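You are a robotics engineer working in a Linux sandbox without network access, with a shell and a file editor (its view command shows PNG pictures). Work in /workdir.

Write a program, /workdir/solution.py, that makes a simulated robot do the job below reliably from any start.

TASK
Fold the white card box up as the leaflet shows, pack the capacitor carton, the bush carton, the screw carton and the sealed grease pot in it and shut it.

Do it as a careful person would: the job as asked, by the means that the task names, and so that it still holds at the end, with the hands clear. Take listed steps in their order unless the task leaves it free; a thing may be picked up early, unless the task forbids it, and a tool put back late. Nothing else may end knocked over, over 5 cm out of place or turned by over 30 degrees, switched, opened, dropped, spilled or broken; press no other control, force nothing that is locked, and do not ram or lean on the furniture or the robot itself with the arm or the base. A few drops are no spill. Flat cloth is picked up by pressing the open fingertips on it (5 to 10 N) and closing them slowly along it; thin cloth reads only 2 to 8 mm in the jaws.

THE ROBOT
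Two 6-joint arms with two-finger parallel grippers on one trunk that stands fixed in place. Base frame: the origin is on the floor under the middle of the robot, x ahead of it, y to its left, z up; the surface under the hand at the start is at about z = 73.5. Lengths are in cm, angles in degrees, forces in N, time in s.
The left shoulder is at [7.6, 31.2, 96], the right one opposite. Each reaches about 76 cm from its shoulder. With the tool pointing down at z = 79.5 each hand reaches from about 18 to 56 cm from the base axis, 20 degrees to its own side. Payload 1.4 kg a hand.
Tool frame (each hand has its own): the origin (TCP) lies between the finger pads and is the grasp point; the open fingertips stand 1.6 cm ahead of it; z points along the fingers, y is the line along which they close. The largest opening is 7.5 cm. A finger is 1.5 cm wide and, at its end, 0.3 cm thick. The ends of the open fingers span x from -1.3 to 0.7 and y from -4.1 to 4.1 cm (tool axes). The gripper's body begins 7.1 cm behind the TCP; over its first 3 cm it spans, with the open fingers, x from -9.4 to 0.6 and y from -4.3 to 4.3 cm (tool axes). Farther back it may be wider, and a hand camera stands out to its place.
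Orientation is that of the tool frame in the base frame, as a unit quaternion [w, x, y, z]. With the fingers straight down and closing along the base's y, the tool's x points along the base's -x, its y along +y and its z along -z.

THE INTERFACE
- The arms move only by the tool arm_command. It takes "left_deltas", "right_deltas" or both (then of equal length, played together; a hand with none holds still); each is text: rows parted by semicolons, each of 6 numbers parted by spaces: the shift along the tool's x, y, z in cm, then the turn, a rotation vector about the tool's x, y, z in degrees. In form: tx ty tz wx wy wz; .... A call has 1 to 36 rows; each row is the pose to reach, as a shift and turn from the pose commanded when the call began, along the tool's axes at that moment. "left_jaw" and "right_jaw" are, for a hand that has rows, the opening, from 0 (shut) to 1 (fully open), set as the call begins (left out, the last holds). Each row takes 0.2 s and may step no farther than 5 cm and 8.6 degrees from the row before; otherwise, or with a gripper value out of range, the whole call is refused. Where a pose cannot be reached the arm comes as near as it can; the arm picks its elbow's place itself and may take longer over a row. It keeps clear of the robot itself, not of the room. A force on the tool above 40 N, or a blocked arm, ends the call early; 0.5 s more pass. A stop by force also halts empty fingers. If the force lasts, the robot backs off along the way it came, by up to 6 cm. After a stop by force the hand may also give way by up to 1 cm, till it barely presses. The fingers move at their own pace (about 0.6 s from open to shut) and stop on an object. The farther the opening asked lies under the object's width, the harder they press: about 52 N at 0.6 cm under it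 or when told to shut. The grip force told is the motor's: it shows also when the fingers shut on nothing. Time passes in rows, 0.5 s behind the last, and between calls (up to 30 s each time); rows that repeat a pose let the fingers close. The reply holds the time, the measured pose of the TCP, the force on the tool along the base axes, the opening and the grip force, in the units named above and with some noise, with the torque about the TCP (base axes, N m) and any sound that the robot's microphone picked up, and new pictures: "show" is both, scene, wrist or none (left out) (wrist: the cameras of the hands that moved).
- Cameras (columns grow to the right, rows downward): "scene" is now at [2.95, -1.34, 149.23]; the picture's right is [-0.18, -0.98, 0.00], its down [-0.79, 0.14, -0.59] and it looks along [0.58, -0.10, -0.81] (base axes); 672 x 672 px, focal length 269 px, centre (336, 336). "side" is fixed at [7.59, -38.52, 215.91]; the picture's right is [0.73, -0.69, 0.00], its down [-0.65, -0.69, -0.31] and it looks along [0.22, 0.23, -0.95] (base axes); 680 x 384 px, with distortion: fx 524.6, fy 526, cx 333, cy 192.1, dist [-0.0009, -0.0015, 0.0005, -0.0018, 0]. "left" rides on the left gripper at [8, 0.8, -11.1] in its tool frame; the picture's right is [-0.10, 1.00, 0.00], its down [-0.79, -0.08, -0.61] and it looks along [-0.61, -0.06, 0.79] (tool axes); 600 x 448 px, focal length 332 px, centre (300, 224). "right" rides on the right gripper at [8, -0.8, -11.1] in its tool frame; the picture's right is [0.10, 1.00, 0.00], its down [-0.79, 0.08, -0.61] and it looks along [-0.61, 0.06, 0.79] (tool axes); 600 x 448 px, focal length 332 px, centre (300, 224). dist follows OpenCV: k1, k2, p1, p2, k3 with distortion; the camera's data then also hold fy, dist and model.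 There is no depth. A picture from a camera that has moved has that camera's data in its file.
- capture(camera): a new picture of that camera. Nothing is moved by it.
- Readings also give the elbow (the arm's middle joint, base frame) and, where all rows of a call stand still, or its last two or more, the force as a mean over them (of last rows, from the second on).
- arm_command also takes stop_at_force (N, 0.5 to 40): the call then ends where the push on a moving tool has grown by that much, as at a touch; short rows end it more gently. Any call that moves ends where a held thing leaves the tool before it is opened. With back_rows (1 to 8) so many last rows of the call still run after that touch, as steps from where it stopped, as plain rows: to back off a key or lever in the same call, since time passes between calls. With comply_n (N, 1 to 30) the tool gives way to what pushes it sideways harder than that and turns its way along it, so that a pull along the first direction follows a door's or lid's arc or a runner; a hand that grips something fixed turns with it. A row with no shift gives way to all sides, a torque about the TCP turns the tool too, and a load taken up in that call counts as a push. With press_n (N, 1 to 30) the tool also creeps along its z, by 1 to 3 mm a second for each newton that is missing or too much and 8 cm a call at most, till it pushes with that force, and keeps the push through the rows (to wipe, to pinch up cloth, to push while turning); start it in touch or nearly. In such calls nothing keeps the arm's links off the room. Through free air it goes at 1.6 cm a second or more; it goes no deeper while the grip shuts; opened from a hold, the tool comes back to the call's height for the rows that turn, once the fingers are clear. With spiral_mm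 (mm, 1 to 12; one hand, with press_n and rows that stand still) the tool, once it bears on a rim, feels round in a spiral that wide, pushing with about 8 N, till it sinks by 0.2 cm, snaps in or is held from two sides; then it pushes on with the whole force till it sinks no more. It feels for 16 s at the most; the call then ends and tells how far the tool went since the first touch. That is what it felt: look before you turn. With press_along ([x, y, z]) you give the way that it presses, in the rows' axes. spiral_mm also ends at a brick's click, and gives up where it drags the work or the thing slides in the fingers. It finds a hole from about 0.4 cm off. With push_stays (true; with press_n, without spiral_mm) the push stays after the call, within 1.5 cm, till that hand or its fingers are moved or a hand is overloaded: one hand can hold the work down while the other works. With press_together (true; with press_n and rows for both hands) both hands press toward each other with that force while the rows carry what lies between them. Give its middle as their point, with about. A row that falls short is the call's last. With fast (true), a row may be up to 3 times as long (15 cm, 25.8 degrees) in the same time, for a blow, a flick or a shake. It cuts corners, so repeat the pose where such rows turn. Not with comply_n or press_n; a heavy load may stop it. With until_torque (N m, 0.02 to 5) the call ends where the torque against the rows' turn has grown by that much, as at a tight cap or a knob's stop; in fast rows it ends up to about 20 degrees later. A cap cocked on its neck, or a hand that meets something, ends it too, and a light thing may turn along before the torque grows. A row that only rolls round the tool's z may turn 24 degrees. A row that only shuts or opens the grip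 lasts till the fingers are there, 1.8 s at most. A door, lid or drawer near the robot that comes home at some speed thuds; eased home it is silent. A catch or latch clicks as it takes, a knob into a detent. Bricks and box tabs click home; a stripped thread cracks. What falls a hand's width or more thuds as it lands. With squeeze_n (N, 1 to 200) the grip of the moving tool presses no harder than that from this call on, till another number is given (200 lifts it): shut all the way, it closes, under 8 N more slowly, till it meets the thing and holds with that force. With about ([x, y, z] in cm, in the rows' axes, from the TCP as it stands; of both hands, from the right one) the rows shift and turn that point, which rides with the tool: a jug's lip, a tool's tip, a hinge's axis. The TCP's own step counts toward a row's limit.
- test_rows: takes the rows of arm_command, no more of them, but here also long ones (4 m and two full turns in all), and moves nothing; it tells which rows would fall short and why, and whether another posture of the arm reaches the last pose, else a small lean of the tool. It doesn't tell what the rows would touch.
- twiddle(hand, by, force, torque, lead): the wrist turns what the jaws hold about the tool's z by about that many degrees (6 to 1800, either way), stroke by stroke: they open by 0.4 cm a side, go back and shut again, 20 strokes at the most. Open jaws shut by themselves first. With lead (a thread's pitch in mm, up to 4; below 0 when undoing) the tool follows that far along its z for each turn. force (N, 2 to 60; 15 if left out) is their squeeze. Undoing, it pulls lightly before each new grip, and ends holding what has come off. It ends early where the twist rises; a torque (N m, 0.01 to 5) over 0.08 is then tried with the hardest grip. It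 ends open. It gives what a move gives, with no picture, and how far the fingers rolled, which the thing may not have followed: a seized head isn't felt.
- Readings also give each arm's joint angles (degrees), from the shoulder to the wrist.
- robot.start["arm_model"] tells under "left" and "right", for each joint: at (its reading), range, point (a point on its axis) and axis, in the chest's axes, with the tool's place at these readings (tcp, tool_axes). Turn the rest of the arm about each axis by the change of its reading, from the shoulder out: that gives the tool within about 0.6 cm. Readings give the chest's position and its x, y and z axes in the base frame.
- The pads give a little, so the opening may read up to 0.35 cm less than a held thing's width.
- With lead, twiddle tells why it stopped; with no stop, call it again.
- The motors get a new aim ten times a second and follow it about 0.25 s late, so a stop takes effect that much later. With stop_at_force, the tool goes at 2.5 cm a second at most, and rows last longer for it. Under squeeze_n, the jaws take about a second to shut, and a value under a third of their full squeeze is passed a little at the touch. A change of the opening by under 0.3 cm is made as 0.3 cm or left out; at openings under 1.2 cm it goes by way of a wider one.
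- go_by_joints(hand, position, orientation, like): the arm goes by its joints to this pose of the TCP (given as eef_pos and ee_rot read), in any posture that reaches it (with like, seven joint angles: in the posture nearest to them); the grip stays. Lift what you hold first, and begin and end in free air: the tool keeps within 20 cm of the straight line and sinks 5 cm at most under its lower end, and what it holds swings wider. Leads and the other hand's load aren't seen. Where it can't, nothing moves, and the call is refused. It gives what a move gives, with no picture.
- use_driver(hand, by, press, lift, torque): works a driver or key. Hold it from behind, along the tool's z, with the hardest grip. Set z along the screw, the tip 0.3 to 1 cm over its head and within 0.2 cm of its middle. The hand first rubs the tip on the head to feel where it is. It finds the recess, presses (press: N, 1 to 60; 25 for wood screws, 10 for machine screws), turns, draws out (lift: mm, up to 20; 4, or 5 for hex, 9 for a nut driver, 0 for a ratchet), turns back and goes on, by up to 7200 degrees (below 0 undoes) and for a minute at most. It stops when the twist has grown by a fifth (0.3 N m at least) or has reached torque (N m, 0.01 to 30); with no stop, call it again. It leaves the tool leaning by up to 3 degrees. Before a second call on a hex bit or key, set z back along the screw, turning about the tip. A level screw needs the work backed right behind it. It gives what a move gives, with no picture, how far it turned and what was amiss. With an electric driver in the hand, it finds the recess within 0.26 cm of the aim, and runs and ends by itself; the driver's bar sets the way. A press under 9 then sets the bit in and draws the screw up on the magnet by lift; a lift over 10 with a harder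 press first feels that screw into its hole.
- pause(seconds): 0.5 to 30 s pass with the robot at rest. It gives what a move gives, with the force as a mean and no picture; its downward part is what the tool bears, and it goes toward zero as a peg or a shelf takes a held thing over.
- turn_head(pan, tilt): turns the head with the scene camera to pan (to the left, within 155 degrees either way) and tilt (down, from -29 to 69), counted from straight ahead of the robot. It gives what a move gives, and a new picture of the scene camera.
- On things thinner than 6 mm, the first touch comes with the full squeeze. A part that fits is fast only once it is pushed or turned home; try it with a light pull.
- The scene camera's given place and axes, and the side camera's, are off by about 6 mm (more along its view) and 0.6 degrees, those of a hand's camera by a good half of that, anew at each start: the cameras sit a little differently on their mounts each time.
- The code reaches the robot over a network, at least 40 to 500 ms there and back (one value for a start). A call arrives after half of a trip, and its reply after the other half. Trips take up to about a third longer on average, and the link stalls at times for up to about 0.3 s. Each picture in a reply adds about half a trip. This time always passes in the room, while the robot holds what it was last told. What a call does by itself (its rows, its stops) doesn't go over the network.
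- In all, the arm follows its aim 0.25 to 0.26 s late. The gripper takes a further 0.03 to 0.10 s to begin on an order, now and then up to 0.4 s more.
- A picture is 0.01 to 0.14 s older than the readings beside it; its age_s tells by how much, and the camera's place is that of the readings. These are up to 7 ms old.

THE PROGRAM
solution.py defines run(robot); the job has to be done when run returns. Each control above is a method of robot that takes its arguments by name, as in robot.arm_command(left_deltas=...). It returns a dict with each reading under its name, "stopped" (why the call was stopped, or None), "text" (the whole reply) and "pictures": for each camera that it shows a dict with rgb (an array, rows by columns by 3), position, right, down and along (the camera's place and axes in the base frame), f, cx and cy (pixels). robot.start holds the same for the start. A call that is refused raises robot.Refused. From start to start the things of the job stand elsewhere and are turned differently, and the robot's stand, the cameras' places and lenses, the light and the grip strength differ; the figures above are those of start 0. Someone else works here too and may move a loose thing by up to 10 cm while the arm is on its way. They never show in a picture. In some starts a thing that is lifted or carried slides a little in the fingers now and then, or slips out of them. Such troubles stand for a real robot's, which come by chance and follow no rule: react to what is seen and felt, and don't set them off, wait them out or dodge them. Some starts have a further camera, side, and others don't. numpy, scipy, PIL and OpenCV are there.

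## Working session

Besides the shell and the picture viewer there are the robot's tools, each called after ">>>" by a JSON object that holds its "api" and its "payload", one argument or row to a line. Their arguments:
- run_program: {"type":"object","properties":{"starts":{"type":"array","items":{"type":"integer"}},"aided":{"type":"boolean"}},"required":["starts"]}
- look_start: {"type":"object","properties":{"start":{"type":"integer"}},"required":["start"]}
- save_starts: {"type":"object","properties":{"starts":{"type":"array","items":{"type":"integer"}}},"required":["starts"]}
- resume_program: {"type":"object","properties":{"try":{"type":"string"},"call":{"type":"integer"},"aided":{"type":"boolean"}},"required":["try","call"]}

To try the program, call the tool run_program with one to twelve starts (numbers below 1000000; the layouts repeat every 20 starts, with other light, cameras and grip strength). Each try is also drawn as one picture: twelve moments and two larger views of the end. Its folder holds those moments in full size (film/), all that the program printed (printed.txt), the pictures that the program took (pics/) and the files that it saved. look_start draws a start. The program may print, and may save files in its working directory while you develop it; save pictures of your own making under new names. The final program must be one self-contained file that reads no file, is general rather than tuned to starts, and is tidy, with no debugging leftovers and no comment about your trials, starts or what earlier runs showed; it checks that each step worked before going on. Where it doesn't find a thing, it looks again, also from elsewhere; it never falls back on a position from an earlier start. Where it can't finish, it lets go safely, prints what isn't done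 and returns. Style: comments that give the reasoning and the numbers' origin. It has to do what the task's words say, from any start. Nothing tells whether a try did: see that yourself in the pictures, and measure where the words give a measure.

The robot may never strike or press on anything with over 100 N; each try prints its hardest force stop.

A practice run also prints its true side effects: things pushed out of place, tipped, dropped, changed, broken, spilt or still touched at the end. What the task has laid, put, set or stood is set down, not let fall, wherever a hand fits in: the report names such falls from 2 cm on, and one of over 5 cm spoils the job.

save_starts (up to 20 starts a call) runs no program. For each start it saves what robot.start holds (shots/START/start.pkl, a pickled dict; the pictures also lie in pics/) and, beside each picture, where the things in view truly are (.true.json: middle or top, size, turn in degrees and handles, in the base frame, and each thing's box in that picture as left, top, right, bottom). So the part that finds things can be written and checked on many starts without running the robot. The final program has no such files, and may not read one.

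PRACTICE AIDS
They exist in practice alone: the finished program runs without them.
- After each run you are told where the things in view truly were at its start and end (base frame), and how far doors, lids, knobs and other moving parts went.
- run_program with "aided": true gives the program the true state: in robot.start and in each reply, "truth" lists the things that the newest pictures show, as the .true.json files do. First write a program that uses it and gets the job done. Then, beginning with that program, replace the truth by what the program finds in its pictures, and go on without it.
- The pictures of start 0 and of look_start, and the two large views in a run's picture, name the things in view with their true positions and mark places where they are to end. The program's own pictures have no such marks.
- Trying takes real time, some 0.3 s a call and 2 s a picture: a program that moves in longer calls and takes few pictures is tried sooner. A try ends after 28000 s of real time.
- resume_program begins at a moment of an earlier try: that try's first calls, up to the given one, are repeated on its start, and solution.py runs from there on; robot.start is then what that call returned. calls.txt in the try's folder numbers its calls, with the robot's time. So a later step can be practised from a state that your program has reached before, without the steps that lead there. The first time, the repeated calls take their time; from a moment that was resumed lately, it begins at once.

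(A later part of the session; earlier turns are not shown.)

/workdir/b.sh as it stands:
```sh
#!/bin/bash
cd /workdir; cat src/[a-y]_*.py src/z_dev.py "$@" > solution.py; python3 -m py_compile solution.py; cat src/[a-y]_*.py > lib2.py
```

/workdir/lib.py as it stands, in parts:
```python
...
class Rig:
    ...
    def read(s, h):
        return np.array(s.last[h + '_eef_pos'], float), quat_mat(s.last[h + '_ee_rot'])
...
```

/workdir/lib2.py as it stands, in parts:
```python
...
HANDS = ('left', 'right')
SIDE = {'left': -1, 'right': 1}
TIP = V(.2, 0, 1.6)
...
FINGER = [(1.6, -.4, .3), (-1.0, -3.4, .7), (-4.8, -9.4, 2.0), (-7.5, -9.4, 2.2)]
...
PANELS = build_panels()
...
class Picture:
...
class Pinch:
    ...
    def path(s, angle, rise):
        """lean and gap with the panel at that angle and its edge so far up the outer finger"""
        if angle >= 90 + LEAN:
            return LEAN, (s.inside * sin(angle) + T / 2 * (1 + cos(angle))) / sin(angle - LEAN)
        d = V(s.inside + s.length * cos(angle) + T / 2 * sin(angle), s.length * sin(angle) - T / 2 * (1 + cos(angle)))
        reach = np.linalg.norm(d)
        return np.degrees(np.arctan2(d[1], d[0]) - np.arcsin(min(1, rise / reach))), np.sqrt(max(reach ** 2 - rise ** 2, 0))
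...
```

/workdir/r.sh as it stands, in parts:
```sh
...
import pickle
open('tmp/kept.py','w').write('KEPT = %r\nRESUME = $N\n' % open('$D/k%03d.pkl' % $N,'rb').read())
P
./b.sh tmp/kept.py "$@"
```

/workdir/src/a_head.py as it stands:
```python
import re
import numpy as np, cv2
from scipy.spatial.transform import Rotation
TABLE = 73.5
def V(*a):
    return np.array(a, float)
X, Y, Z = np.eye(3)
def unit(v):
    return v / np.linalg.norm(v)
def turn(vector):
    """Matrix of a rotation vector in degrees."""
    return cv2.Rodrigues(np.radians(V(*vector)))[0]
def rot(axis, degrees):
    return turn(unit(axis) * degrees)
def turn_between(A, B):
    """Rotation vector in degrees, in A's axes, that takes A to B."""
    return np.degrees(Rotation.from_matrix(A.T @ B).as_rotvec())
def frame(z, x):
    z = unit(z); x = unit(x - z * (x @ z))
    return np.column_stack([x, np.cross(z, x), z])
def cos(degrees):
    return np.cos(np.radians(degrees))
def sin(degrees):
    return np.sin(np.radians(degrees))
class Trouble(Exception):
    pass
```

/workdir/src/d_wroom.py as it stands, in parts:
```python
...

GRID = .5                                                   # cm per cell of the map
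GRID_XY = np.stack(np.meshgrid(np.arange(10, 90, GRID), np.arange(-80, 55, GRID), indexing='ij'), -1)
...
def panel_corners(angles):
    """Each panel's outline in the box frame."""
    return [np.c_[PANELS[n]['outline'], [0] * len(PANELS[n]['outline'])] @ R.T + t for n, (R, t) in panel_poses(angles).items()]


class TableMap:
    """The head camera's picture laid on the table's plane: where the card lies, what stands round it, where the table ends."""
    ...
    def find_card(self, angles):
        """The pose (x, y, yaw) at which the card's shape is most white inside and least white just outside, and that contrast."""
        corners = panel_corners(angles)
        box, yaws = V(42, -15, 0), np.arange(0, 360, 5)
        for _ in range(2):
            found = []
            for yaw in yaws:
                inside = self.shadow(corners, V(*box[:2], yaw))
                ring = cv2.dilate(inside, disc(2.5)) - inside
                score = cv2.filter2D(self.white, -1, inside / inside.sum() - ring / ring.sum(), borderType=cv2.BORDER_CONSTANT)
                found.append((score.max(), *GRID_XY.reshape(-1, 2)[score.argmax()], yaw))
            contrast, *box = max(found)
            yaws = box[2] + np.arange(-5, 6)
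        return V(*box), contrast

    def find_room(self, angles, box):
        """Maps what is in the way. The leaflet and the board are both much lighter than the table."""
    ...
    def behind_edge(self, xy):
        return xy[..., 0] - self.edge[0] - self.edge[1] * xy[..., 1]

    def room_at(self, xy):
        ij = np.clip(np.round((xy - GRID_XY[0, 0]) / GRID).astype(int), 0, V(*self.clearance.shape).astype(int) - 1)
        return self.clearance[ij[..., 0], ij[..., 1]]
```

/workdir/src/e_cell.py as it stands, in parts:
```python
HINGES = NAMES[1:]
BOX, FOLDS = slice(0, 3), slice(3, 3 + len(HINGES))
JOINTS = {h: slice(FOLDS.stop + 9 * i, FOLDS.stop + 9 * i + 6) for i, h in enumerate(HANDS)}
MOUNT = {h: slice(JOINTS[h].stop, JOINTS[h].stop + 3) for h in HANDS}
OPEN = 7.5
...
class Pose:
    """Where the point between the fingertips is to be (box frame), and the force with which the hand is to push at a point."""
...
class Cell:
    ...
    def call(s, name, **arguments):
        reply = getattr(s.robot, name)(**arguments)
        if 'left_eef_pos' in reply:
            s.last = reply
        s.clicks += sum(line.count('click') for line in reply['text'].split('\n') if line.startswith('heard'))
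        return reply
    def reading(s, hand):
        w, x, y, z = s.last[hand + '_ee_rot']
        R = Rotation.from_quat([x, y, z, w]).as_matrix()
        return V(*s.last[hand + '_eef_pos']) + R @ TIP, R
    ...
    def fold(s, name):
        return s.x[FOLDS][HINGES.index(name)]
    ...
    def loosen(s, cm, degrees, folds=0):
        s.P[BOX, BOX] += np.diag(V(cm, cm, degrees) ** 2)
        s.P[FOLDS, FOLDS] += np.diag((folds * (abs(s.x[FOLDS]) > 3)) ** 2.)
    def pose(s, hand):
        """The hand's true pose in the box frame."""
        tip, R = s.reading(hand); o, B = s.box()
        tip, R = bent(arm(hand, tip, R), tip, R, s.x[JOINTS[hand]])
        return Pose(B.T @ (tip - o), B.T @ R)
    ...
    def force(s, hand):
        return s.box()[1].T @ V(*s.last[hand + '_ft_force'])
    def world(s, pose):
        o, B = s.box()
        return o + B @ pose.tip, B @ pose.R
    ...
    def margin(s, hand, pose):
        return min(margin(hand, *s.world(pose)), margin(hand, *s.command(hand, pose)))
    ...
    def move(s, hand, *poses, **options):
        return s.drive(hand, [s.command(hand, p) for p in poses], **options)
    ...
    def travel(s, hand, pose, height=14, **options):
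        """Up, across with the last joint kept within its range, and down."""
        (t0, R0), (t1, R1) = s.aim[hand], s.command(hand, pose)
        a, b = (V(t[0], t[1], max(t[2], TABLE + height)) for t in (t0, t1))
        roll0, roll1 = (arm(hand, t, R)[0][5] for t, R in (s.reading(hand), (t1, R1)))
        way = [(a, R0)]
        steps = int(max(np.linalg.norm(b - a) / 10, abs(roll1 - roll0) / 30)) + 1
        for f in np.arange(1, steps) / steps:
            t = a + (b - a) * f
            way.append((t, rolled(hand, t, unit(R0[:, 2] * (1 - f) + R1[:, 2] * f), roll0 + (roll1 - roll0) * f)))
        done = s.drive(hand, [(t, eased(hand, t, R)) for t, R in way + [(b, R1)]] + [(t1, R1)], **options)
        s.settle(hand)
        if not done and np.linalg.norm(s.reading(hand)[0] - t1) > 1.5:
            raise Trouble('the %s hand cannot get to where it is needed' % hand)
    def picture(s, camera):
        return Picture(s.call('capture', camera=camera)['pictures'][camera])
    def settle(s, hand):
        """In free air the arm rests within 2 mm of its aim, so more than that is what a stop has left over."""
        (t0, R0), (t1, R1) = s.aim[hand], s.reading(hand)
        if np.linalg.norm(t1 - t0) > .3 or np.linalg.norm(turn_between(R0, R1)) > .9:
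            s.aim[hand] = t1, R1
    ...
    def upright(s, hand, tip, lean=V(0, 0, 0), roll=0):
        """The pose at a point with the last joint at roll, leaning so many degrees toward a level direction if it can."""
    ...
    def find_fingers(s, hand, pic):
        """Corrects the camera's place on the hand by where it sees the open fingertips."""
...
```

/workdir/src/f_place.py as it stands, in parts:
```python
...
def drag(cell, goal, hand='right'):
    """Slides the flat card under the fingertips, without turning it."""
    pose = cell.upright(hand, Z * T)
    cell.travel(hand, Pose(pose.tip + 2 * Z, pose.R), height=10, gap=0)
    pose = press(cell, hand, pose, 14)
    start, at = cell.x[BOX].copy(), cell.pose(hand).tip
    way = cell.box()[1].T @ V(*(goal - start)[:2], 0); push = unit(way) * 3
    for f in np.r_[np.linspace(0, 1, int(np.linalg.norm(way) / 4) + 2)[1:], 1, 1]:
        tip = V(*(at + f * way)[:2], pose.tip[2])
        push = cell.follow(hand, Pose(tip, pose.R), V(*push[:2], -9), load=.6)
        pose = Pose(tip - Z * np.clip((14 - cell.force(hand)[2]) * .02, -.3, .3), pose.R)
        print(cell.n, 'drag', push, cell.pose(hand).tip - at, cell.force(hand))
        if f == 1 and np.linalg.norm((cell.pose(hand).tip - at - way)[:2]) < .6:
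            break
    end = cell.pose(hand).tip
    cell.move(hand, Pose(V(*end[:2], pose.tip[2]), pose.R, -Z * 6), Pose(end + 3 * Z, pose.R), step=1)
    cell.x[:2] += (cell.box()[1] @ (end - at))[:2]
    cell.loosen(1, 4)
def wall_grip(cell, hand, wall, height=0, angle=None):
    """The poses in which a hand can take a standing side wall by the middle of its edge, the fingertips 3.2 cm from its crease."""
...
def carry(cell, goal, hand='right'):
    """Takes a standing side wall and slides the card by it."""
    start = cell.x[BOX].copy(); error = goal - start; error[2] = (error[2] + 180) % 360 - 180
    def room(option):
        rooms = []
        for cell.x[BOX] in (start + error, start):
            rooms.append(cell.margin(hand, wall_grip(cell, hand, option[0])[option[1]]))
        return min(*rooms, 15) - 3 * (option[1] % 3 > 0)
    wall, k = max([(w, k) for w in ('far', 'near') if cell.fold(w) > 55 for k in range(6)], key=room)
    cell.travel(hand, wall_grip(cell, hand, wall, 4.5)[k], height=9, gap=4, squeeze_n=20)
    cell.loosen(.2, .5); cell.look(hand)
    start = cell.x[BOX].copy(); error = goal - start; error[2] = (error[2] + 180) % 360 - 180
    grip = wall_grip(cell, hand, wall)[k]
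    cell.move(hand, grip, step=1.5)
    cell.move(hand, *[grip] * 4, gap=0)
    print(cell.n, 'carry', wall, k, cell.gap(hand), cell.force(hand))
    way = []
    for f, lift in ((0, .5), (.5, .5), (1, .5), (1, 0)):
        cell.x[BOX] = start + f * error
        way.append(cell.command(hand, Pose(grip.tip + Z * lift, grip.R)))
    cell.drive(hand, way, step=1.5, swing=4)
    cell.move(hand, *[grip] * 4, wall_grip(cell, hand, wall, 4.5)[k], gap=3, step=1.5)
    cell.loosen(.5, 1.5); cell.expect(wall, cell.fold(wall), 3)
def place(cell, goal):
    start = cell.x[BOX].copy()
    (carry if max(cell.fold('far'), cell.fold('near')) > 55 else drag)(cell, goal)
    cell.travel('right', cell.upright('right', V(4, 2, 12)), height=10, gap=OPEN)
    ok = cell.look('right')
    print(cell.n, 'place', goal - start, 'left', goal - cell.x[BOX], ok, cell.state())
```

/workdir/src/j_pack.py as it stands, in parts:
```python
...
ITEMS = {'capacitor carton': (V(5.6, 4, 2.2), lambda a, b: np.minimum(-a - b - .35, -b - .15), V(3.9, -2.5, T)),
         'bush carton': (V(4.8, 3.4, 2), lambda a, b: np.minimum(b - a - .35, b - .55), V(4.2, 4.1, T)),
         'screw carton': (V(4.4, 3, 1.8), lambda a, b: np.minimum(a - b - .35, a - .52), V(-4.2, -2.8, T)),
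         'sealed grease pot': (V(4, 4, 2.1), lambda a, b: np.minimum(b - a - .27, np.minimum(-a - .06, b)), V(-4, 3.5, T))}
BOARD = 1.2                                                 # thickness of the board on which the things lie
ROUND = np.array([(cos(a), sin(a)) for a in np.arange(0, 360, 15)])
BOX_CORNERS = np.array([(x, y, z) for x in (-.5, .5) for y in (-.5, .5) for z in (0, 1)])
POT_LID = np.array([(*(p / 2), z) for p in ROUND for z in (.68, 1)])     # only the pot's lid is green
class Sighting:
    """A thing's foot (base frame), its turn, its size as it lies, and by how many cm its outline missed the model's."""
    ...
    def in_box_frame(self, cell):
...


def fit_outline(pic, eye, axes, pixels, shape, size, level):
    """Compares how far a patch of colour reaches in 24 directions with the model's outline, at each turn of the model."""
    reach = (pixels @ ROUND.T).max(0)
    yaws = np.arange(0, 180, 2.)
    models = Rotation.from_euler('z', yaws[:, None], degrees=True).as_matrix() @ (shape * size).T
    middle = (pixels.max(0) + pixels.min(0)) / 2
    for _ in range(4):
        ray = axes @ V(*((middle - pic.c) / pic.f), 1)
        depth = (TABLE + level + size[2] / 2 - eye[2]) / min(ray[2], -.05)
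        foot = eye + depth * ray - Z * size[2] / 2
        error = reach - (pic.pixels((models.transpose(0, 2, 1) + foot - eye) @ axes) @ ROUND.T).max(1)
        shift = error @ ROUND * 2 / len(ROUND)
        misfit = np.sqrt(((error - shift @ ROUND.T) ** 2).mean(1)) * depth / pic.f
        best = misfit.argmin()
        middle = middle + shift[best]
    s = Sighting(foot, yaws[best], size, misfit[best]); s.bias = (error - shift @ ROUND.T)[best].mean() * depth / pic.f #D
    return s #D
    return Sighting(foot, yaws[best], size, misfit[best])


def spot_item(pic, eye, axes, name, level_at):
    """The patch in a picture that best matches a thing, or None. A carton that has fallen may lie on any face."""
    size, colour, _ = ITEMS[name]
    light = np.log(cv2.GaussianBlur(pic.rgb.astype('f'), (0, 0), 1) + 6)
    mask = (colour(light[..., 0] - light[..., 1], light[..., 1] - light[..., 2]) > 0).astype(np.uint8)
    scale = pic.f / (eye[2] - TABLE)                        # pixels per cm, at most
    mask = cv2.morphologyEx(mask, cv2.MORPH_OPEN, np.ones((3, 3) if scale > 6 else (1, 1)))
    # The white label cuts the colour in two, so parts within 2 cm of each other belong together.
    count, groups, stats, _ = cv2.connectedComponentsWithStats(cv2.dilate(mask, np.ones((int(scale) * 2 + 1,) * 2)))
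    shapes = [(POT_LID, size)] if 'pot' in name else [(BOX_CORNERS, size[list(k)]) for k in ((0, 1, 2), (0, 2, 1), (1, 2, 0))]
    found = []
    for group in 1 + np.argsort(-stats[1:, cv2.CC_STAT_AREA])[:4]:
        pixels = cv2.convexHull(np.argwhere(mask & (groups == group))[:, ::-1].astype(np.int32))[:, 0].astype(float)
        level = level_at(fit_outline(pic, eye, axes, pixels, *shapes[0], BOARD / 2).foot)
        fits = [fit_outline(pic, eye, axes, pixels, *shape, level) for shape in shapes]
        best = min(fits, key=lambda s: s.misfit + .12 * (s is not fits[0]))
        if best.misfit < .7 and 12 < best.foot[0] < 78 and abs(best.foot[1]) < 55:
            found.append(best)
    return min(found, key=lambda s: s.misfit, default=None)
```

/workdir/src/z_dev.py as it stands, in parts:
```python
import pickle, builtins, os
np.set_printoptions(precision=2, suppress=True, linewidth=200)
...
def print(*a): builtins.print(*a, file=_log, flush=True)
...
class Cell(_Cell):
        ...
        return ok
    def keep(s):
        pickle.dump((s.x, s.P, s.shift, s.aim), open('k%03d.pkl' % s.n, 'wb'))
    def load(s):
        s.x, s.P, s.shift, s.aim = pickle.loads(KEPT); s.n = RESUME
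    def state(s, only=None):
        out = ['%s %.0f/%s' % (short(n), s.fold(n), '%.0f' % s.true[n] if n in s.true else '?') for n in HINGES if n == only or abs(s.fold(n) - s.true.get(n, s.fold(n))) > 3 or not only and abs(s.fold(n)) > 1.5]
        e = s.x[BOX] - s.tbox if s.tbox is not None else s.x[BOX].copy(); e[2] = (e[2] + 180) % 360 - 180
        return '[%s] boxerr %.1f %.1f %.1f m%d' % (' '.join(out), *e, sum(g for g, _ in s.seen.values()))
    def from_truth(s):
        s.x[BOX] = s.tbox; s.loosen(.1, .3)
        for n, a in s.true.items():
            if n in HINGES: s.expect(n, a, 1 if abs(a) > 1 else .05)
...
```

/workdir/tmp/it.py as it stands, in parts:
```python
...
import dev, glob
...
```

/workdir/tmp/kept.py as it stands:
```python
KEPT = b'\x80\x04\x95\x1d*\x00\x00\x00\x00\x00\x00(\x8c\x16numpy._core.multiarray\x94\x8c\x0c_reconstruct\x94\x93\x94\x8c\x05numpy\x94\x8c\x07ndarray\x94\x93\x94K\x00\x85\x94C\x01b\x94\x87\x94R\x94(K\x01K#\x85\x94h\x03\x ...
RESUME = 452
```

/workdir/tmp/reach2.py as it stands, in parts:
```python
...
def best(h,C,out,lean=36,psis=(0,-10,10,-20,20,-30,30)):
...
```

```bash
cd /workdir; python3 - <<'E'
s=open('src/j_pack.py').read()
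s=s.replace('''        misfit = np.sqrt(((error - shift @ ROUND.T) ** 2).mean(1)) * depth / pic.f
''','''        error -= shift @ ROUND.T
        blur = np.clip(error.mean(1, keepdims=True), -2.5, 0)          # blur eats up to 2.5 pixels off a patch
        misfit = np.sqrt(((error - .85 * blur) ** 2).mean(1)) * depth / pic.f
''').replace('''    s = Sighting(foot, yaws[best], size, misfit[best]); s.bias = (error - shift @ ROUND.T)[best].mean() * depth / pic.f #D
    return s #D
''','')
s=s.replace("if best.misfit < .7 and 12","if best.misfit < .8 and 12")
s+='''

def finger_points(gap):
    """Points on the outside of both fingers and under the camera, from the fingertips, in tool axes."""
    z = np.arange(1.6, -6, -.8)
    flare, thick = (np.interp(-z, [-f[0] for f in FINGER], [f[k] for f in FINGER]) for k in (1, 2))
    points = [np.c_[.7 + (flare - .7) * part, side * (gap / 2 + thick * (1 - .7 * part)), z]
              for side in (-1, 1) for part in np.linspace(0, 1, 7)]
    return np.vstack(points + [[(x, y, -9.5) for x in np.arange(6, 10.1, .8) for y in np.arange(-2.4, 2.5, .8)]]) - TIP


class Packer:
    """Finds the four things with the cameras and sets them into the box with the left hand."""
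    HAND, GRIP_HEIGHT, CARRY_HEIGHT = 'left', .6, 8.5      # fingertips over a thing's foot; over the table, to clear the walls
    SQUEEZE = 8                                             # N: ample for things of under 100 g, and gentle on a carton

    def __init__(self, cell):
        self.cell, self.known = cell, {}

    def level_at(self, foot):
        origin, B = self.cell.box()
        if np.all(abs(B.T @ (foot - origin))[:2] < (9, 8.3)):
            return T
        return BOARD if self.cell.table.is_raised(foot[:2]) else 0

    def look(self, camera):
        """Notes all things that a new picture shows, and returns them."""
        pic = self.cell.picture(camera)
        eye, axes = self.cell.camera(camera, pic)
        seen = {name: spot_item(pic, eye, axes, name, self.level_at) for name in ITEMS}
        seen = {name: s for name, s in seen.items() if s}
        for name, s in seen.items():
            # A thing half hidden by a finger doesn't replace a clear sighting at the same place.
            if name not in self.known or s.misfit < .2 or np.linalg.norm(s.foot - self.known[name].foot) > 3:
                self.known[name] = s
        print(self.cell.n, camera, self.cell.items(seen)) #D
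        return seen

    def look_at(self, point, height, roll=0):
        origin, B = self.cell.box()
        above = B.T @ (V(*point[:2], TABLE + height) - origin)
        self.cell.travel(self.HAND, self.cell.upright(self.HAND, above, roll=roll), height=10, gap=OPEN)
        return self.look(self.HAND)

    def search(self, name):
        """Looks where the thing was last seen, then with the head, then over the table's left half and the box."""
        if name in self.known and name in self.look_at(self.known[name].foot, 10):
            return
        park(self.cell, self.HAND)
        if name in self.look('scene') and name in self.look_at(self.known[name].foot, 10):
            return
        for point, roll in (((45, 18), 0), (self.cell.x[BOX], 0), ((55, 5), 30), ((33, 8), -30), ((50, 35), 0), ((33, 32), 30)):
            if name in self.look_at(point, 22, roll):
                return
        raise Trouble('the %s is nowhere to be seen' % name)

    def clearance(self, points, name):
        """How far points (box frame) stay from the box's walls and from the other things."""
        low = points[points[:, 2] < 6.2]
        room = [abs((abs(low[:, :2]) - (9.15, 8.4)).max(1)).min() - .45]
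        for other, s in self.known.items():
            foot, R = s.in_box_frame(self.cell)
            if other != name:
                room.append((abs((low - foot - Z * s.size[2] / 2) @ R) - s.size / 2).max(1).min())
        return min(room)

    def plan(self, name):
        """The grasp and the pose in the box that leave most room for the fingers and the joints. The thing stays level,
        so the hand has the same slant in both."""
        cell, s = self.cell, self.known[name]
        foot, R = s.in_box_frame(cell)
        def worth(pose, points):
            reach = margin(self.HAND, *cell.world(pose))
            return min(reach, 12) / 12 + (min(self.clearance(pose.tip + points @ pose.R.T, name), .9) if reach > -5 else -9)
        options = []
        for side in range(0, 360, 30 if 'pot' in name else 90):
            width = s.size[1 if side % 180 == 0 else 0]
            for slant in (5, 15, 22, 29):
                tilt = frame(-Z - np.tan(np.radians(slant)) * X, X)
                grasp = Pose(foot + Z * self.GRIP_HEIGHT, R @ rot(Z, side) @ tilt)
                value = worth(grasp, finger_points(min(width + 2.4, OPEN))) - .1 * width - .01 * abs(slant - 15)
                options.append((value, width, grasp, tilt))
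        plans = []
        for value, width, grasp, tilt in sorted(options, key=lambda o: -o[0])[:6]:
            body = (BOX_CORNERS * s.size - Z * self.GRIP_HEIGHT) @ R.T @ grasp.R
            points = np.vstack([finger_points(width + 1.2), body * (.75 if 'pot' in name else 1)])
            for owner, (_, _, place) in ITEMS.items():
                for yaw in range(-180, 180, 15):
                    drop = Pose(place + Z * (self.GRIP_HEIGHT + .1), rot(Z, yaw) @ tilt)
                    plans.append((value + worth(drop, points) - .6 * (owner != name), width, grasp, drop))
        print('   plan %.2f w%.1f slant %.0f' % (lambda p: (p[0], p[1], np.degrees(np.arccos(-p[2].R[2, 2]))))(max(plans, key=lambda p: p[0]))) #D
        return max(plans, key=lambda p: p[0])[1:]

    def pick(self, name, lower):
        """Returns the thing's width and where to set it down, or None if the jaws didn't get it."""
        cell, hand = self.cell, self.HAND
        self.search(name)
        for last_try in (False, False, False, True):
            before = self.known[name]
            width, grasp, drop = self.plan(name)
            gap = min(width + 2.4, OPEN)
            cell.travel(hand, Pose(grasp.tip - 7 * grasp.R[:, 2], grasp.R), height=8.5, gap=OPEN, squeeze_n=30)
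            s = self.look(hand).get(name)
            if s is None:
                return None
            self.known[name] = s
            turned = 0 if 'pot' in name else (s.yaw - before.yaw + 90) % 180 - 90
            if last_try or s.misfit < .2 and np.linalg.norm(s.foot - before.foot) < 1.5 and abs(turned) < 12 and np.all(s.size == before.size):
                break
        tip = s.in_box_frame(cell)[0] + Z * self.GRIP_HEIGHT
        grasp = Pose(V(*tip[:2], max(tip[2] - lower, self.GRIP_HEIGHT)), rot(Z, turned) @ grasp.R)
        above = Pose(grasp.tip - 3.5 * grasp.R[:, 2], grasp.R)
        cell.move(hand, above, above, gap=gap)
        if cell.move(hand, grasp, step=1.2):
            cell.move(hand, *[grasp] * 7, gap=0, squeeze_n=self.SQUEEZE)
        print(cell.n, 'grasp', name, width, cell.gap(hand), cell.last[hand + '_gripper_force'], cell.force(hand)) #D
        if abs(cell.gap(hand) + .15 - width) < .5:
            return width, drop
        cell.move(hand, *[grasp] * 3, Pose(grasp.tip + 6 * Z, grasp.R), gap=gap, squeeze_n=30)
        return None

    def set_down(self, name, width, drop):
        """Carries the thing over the walls and lets go of it on the box's floor, unless it has slipped out on the way."""
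        cell, hand = self.cell, self.HAND
        def held():
            return cell.gap(hand) > 1.2
        def above():
            return Pose(V(*drop.tip[:2], self.CARRY_HEIGHT), drop.R)
        try:
            approach(cell, hand, above, height=self.CARRY_HEIGHT, holding=True)
        except Slipped:
            pass
        if held():
            cell.move(hand, Pose(drop.tip + 1.2 * Z, drop.R), step=2, holding=True) and cell.move(hand, drop, step=.6, holding=True)
        print(cell.n, 'drop', name, cell.gap(hand), cell.force(hand), cell.pose(hand).tip - drop.tip) #D
        if held():
            origin, B = cell.box()
            self.known[name] = Sighting(origin + B @ V(*drop.tip[:2], T), 0, self.known[name].size, .2)
        here = cell.pose(hand)
        cell.move(hand, *[here] * 4, gap=cell.gap(hand) + 1.3, squeeze_n=30)
        cell.move(hand, Pose(V(*here.tip[:2], max(here.tip[2], self.CARRY_HEIGHT)), here.R), step=2)

    def is_packed(self, name):
        """Seen on the box's floor, out of the way of the flap and the wings."""
        self.search(name)
        s = self.known[name]
        foot, R = s.in_box_frame(self.cell)
        outline = foot + (POT_LID if 'pot' in name else BOX_CORNERS) * s.size @ R.T
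        return np.all(abs(outline[:, :2] - (0, .5)) < (8.5, 7.9))

    def pack(self, name):
        for attempt in range(6):
            held = self.pick(name, lower=BOARD * (attempt % 3 == 2))
            if held:
                self.set_down(name, *held)
                if self.is_packed(name):
                    return
        raise Trouble('the %s could not be put into the box' % name)
'''
open('src/j_pack.py','w').write(s)

s=open('src/d_wroom.py').read()
s=s.replace("borderType=cv2.BORDER_CONSTANT","borderType=cv2.BORDER_REPLICATE")
s+='''
    def is_raised(self, xy):
        """Whether a thing at this place stands on the board: then the board shows all round it."""
        return (self.room_at(xy + np.vstack([r * ROUND for r in (3, 4, 5)])) == 0).mean() > .4
'''
s=s.replace("GRID = .5 ","ROUND = np.array([(cos(a), sin(a)) for a in np.arange(0, 360, 15)])\nGRID = .5 ")
open('src/d_wroom.py','w').write(s)
s=open('src/j_pack.py').read().replace("ROUND = np.array([(cos(a), sin(a)) for a in np.arange(0, 360, 15)])\n",""); open('src/j_pack.py','w').write(s)

s=open('src/a_head.py').read()+'''class Slipped(Trouble):
    pass
'''
open('src/a_head.py','w').write(s)
s=open('src/e_cell.py').read()
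s=s.replace('''        if not done and np.linalg.norm(s.reading(hand)[0] - t1) > 1.5:
''','''        if options.get('holding') and s.gap(hand) < 1.2 or 'left the tool' in (s.last['stopped'] or ''):
            raise Slipped('the %s hand has lost what it held' % hand)
        if not done and np.linalg.norm(s.reading(hand)[0] - t1) > 1.5:
''')
s=s.replace('''    def settle(s, hand):''','''    def camera(s, name, pic):
        """A camera's true place and axes in the base frame."""
        if name not in HANDS:
            return pic.pos, pic.axes
        tip, R = s.reading(name); t, Q = s.world(s.pose(name))
        return t + Q @ (R.T @ (pic.pos - tip) + s.shift[name]), Q @ turn(s.x[MOUNT[name]]) @ R.T @ pic.axes
    def angles(s):
        return dict(zip(HINGES, s.x[FOLDS]))
    def settle(s, hand):''')
open('src/e_cell.py','w').write(s)

s=open('src/f_place.py').read()
s=s[:s.index('def place(')]
s='''def park(cell, hand):
    """Takes a hand out of the other's way and out of the head camera's view of the table."""
    origin, B = cell.box()
    tip = V(28, -48 * SIDE[hand], TABLE + 24)
    if np.linalg.norm(cell.reading(hand)[0] - tip) > 8:
        cell.travel(hand, cell.upright(hand, B.T @ (tip - origin)), height=20)
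def survey(cell):
    """Finds the card, as it is folded now, and what stands round it."""
    for hand in HANDS:
        park(cell, hand)
    for pan, tilt in ((-10, 60), (-25, 52), (8, 68)):
        table = TableMap(Picture(cell.call('turn_head', pan=pan, tilt=tilt)['pictures']['scene']))
        box, contrast = table.find_card(cell.angles())
        print(cell.n, 'survey', box, contrast) #D
        if contrast > .55:
            table.find_room(cell.angles(), box)
            cell.table, cell.x[BOX] = table, box
            cell.P[BOX], cell.P[:, BOX] = 0, 0
            cell.loosen(1.2, 2)
            return
    raise Trouble('the box is nowhere to be seen')
def approach(cell, hand, pose, **options):
    """Goes to pose(), which lies in free air, and checks from there that the box is where it is thought to be."""
    for attempt in range(4):
        cell.travel(hand, pose(), **options)
        before = cell.pose(hand).tip
        cell.loosen(.25, .7)
        if not cell.look(hand):
            print(cell.n, 'approach: look failed', cell.state()) #D
            relocate(cell, hand)
        elif np.linalg.norm(cell.pose(hand).tip - before) < 1.5:
            return
    raise Trouble('the box is not where the cameras expect it')
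def relocate(cell, hand):
    """Looks at the box from higher up and, if it has been moved far, searches the table for it."""
    cell.loosen(1.5, 4)
    for attempt in range(3):
        cell.travel(hand, cell.upright(hand, V(3, 2, 14), roll=(0, 0, 45)[attempt]))
        if cell.look(hand):
            return
        if attempt == 0:
            survey(cell)
    raise Trouble('the box does not look as it should')
def calibrate(cell, hand):
    """Finds the hand camera's place from the fingertips, seen against the white card, and then the arm's errors."""
    for attempt, roll in enumerate((0, 40, -40, 20)):
        cell.travel(hand, cell.upright(hand, V(4, 2 if hand == 'right' else -6, 10 - attempt), roll=roll), gap=OPEN)
        pic = cell.picture(hand)
        found = cell.find_fingers(hand, pic)
        if not cell.look(hand, pic=pic):
            relocate(cell, hand)
        print(cell.n, 'cal', hand, found, cell.shift[hand], cell.x[JOINTS[hand]], cell.state()) #D
        if found:
            return
'''+s+'''def free_spot(cell, wish, work):
    """The pose nearest to the wish at which the floor panel lies on the table and both the card and the points where the
    fingers will work are 2 cm clear of the board and the leaflet. Reach is tightest along x, so that is given up last."""
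    points = np.vstack(panel_corners(cell.angles()))[:, :2]
    points = np.vstack([points, (points + np.roll(points, 1, 0)) / 2, *work])
    xy = np.stack(np.meshgrid(np.arange(-12, 8, .5), np.arange(-10, 8, .5)), -1).reshape(-1, 2)
    spots = []
    for turned in range(-15, 16, 3) if is_standing(cell) else [0]:
        B = rot(Z, wish[2] + turned)[:2, :2]
        at = wish[:2] + xy[:, None]
        cramped = np.maximum(2 - cell.table.room_at(at + points @ B.T), 0)
        overhang = np.maximum(-.5 - cell.table.behind_edge(at + PANELS['floor']['outline'] @ B.T).min(1), 0)
        cost = (xy ** 2) @ (1, .5) + (turned / 3) ** 2 + 20 * cramped.max(1) + 10 * (cramped == 2).sum(1) + 10 * overhang ** 2
        spots.append((cost.min(), *(wish + (*xy[cost.argmin()], turned))))
    return V(*min(spots)[1:])
def is_standing(cell):
    return max(cell.fold('far'), cell.fold('near')) > 55
def place(cell, wish, work=()):
    """Brings the card to where the arms can do the next steps."""
    for attempt in range(3):
        if not is_standing(cell):
            wish = V(*wish[:2], cell.x[2])
        goal = free_spot(cell, wish, work)
        goal[2] = cell.x[2] + (goal[2] - cell.x[2] + 180) % 360 - 180
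        print(cell.n, 'place', wish, goal, 'off', goal - cell.x[BOX], cell.state()) #D
        if np.all(abs(goal - cell.x[BOX]) < V(1, 1.5, 3) * (1 + attempt)):
            return
        (carry if is_standing(cell) else drag)(cell, goal)
        approach(cell, 'right', lambda: cell.upright('right', V(4, 2, 12)), height=10, gap=OPEN)
'''
s=s.replace("        print(cell.n, 'drag', push, cell.pose(hand).tip - at, cell.force(hand))\n","").replace("    print(cell.n, 'carry', wall, k, cell.gap(hand), cell.force(hand))\n","    print(cell.n, 'carry', wall, k, cell.gap(hand), cell.force(hand)) #D\n")
s=s.replace('''    cell.travel(hand, wall_grip(cell, hand, wall, 4.5)[k], height=9, gap=4, squeeze_n=20)
    cell.loosen(.2, .5); cell.look(hand)
''','''    approach(cell, hand, lambda: wall_grip(cell, hand, wall, 4.5)[k], height=9, gap=4, squeeze_n=20)
''')
open('src/f_place.py','w').write(s)

s=open('src/z_dev.py').read()
s=s.replace("    def from_truth(s):","""    def items(s, seen):
        out = []
        for n, k in seen.items():
            t = s.things.get(n)
            out.append('%s m%.2f z%.1f%s' % (n[:3], k.misfit, k.foot[2] - TABLE, '' if k.size[2] == ITEMS[n][0][2] else '!') + (' e%.1f,%.1f,%.0f' % (*(k.foot - t['centre'])[:2], 0 if 'pot' in n else (k.yaw - t['yaw'] + 90) % 180 - 90) if t else ' at %s' % k.foot[:2]))
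        return ' | '.join(out)
    def from_truth(s):""")
s=s.replace("pickle.dump((s.x, s.P, s.shift, s.aim), open","pickle.dump((s.x, s.P, s.shift, s.aim), open").replace("        s.x, s.P, s.shift, s.aim = pickle.loads(KEPT); s.n = RESUME","""        s.x, s.P, s.shift, s.aim = pickle.loads(KEPT); s.n = RESUME
        if TABLEMAP:
            s.table = TableMap.__new__(TableMap); s.table.edge, c = pickle.loads(zlib.decompress(TABLEMAP)); s.table.clearance = c / 10""")
s=s.replace("    def keep(s):\n","""    def keep(s):
        if hasattr(s, 'table'): open('table.z', 'wb').write(zlib.compress(pickle.dumps((s.table.edge, np.minimum(s.table.clearance * 10, 60).astype(np.uint8)))))
""").replace("import pickle, builtins, os","import pickle, builtins, os, zlib")
open('src/z_dev.py','w').write(s)
s=open('r.sh').read().replace("""open('tmp/kept.py','w').write('KEPT = %r\\nRESUME = $N\\n' % open('$D/k%03d.pkl' % $N,'rb').read())""","""import os
open('tmp/kept.py','w').write('KEPT = %r\\nRESUME = $N\\nTABLEMAP = %r\\n' % (open('$D/k%03d.pkl' % $N,'rb').read(), open('$D/table.z','rb').read() if os.path.exists('$D/table.z') else None))""")
open('r.sh','w').write(s)
E
cat r.sh; cat > exp/i1.py <<'E'
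def run(robot):
    c = Cell(robot); c.allow = 3
    survey(c); calibrate(c, 'right')
    place(c, V(42, -20, 0), [[(-16.5, y) for y in (-4, 0, 4)]])
    park(c, 'right'); calibrate(c, 'left')
    for v in ITEMS.values(): v[2][1] -= 12
    class P(Packer):
        def clearance(s, points, name):
            return Packer.clearance(s, np.vstack([points[abs((abs(points[:, :2]) - (9.15, 8.4)).max(1)) > 1.4], [[0, 60, 0]]]), name)
        def is_packed(s, name):
            s.search(name); return np.linalg.norm(s.known[name].in_box_frame(c)[0] - V(0, -12, 0)) < 8
    p = P(c)
    for name in ITEMS:
        try: p.pack(name)
        except Trouble as t: print('TROUBLE', t)
    park(c, 'left'); p.look('scene')
E
./b.sh exp/i1.py; sed -i 's/ b%+.2f//; s/,s.bias//' tmp/it.py; python3 tmp/it.py | head -12 | cut -c1-150
```

```text
#!/bin/bash
# r.sh <run prefix> <call> files... : build a solution that resumes with the estimate kept at that call
cd /workdir; D=$(ls -d runs/$1*); N=$2; shift; shift
python3 - <<P
import pickle
import os
open('tmp/kept.py','w').write('KEPT = %r\nRESUME = $N\nTABLEMAP = %r\n' % (open('$D/k%03d.pkl' % $N,'rb').read(), open('$D/table.z','rb').read() if os.path.exists('$D/table.z') else None))
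P
./b.sh tmp/kept.py "$@"
 0 -                    | 3.5  -2 m0.12 | 3.4   0 m0.19 |-                    |-                    | 2.4  10 m0.70 | 2.0  10 m0.66 | 1.7   0 m0.36 
 1  1.5  -5 m0.11 | 0.8  -5 m0.05 | 0.7  -3 m0.09 | 0.2   0 m0.04 |-                    | 0.2   5 m0.15 | 0.7  21 m0.34 | 0.3   0 m0.09 
 2  1.0  -1 m0.05 | 0.6  -1 m0.04 |-                    |-                    | 1.1   1 m0.13 | 1.3  -3 m0.14 | 3.6 -81 m0.77!| 1.6   0 m0.10 
 3  0.9   2 m0.08 | 0.7   2 m0.08 | 0.7   2 m0.05 | 0.5   0 m0.03 | 1.2  24 m0.52!| 0.3   2 m0.11 | 0.3  22 m0.38 | 0.2   0 m0.08 
 4  1.5   5 m0.05 | 1.5 -81 m0.19!| 0.6   7 m0.07 | 0.5   0 m0.03 | 0.7  -1 m0.17 | 0.6   1 m0.12 | 0.8  -5 m0.24 | 0.7   0 m0.08 
 5 -                    |-                    | 2.0   1 m0.30 | 2.7   0 m0.07 |-                    |-                    |-                    | 1.8 
 6  2.6  -9 m0.23 |-                    | 1.3  77 m0.63 |-                    |-                    | 0.2   5 m0.36 | 0.8   7 m0.52!| 0.4   0 m0.07 
 7  0.4   1 m0.06 | 0.8   1 m0.06 | 1.0   1 m0.08 | 1.3   0 m0.08 | 0.8  -1 m0.13 | 0.8  -1 m0.09 | 1.8  -3 m0.65 |-                    
 8 -                    | 2.5   5 m0.06 | 1.6  55 m0.42 | 1.9   0 m0.05 | 0.7  11 m0.79 | 0.9   1 m0.15 | 0.7  17 m0.39 | 0.9   0 m0.08 
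 9  0.5   0 m0.06 | 0.4 -84 m0.33 | 0.7   2 m0.26 | 0.6   0 m0.05 | 0.7  -2 m0.15 | 0.9  -2 m0.18 | 0.8  -2 m0.15 | 1.0   0 m0.14 
10  1.0  -2 m0.11 | 0.7   2 m0.05 | 0.7   2 m0.07 | 0.4   0 m0.04 | 0.5   0 m0.12 | 0.7   0 m0.10 | 0.2 -12 m0.36 | 0.5   0 m0.11 
11  1.4   2 m0.09 | 1.8   2 m0.08 | 1.9   0 m0.11 | 2.3   0 m0.08 | 0.5   2 m0.18 | 1.5  16 m0.47 |-                    |-                    
```

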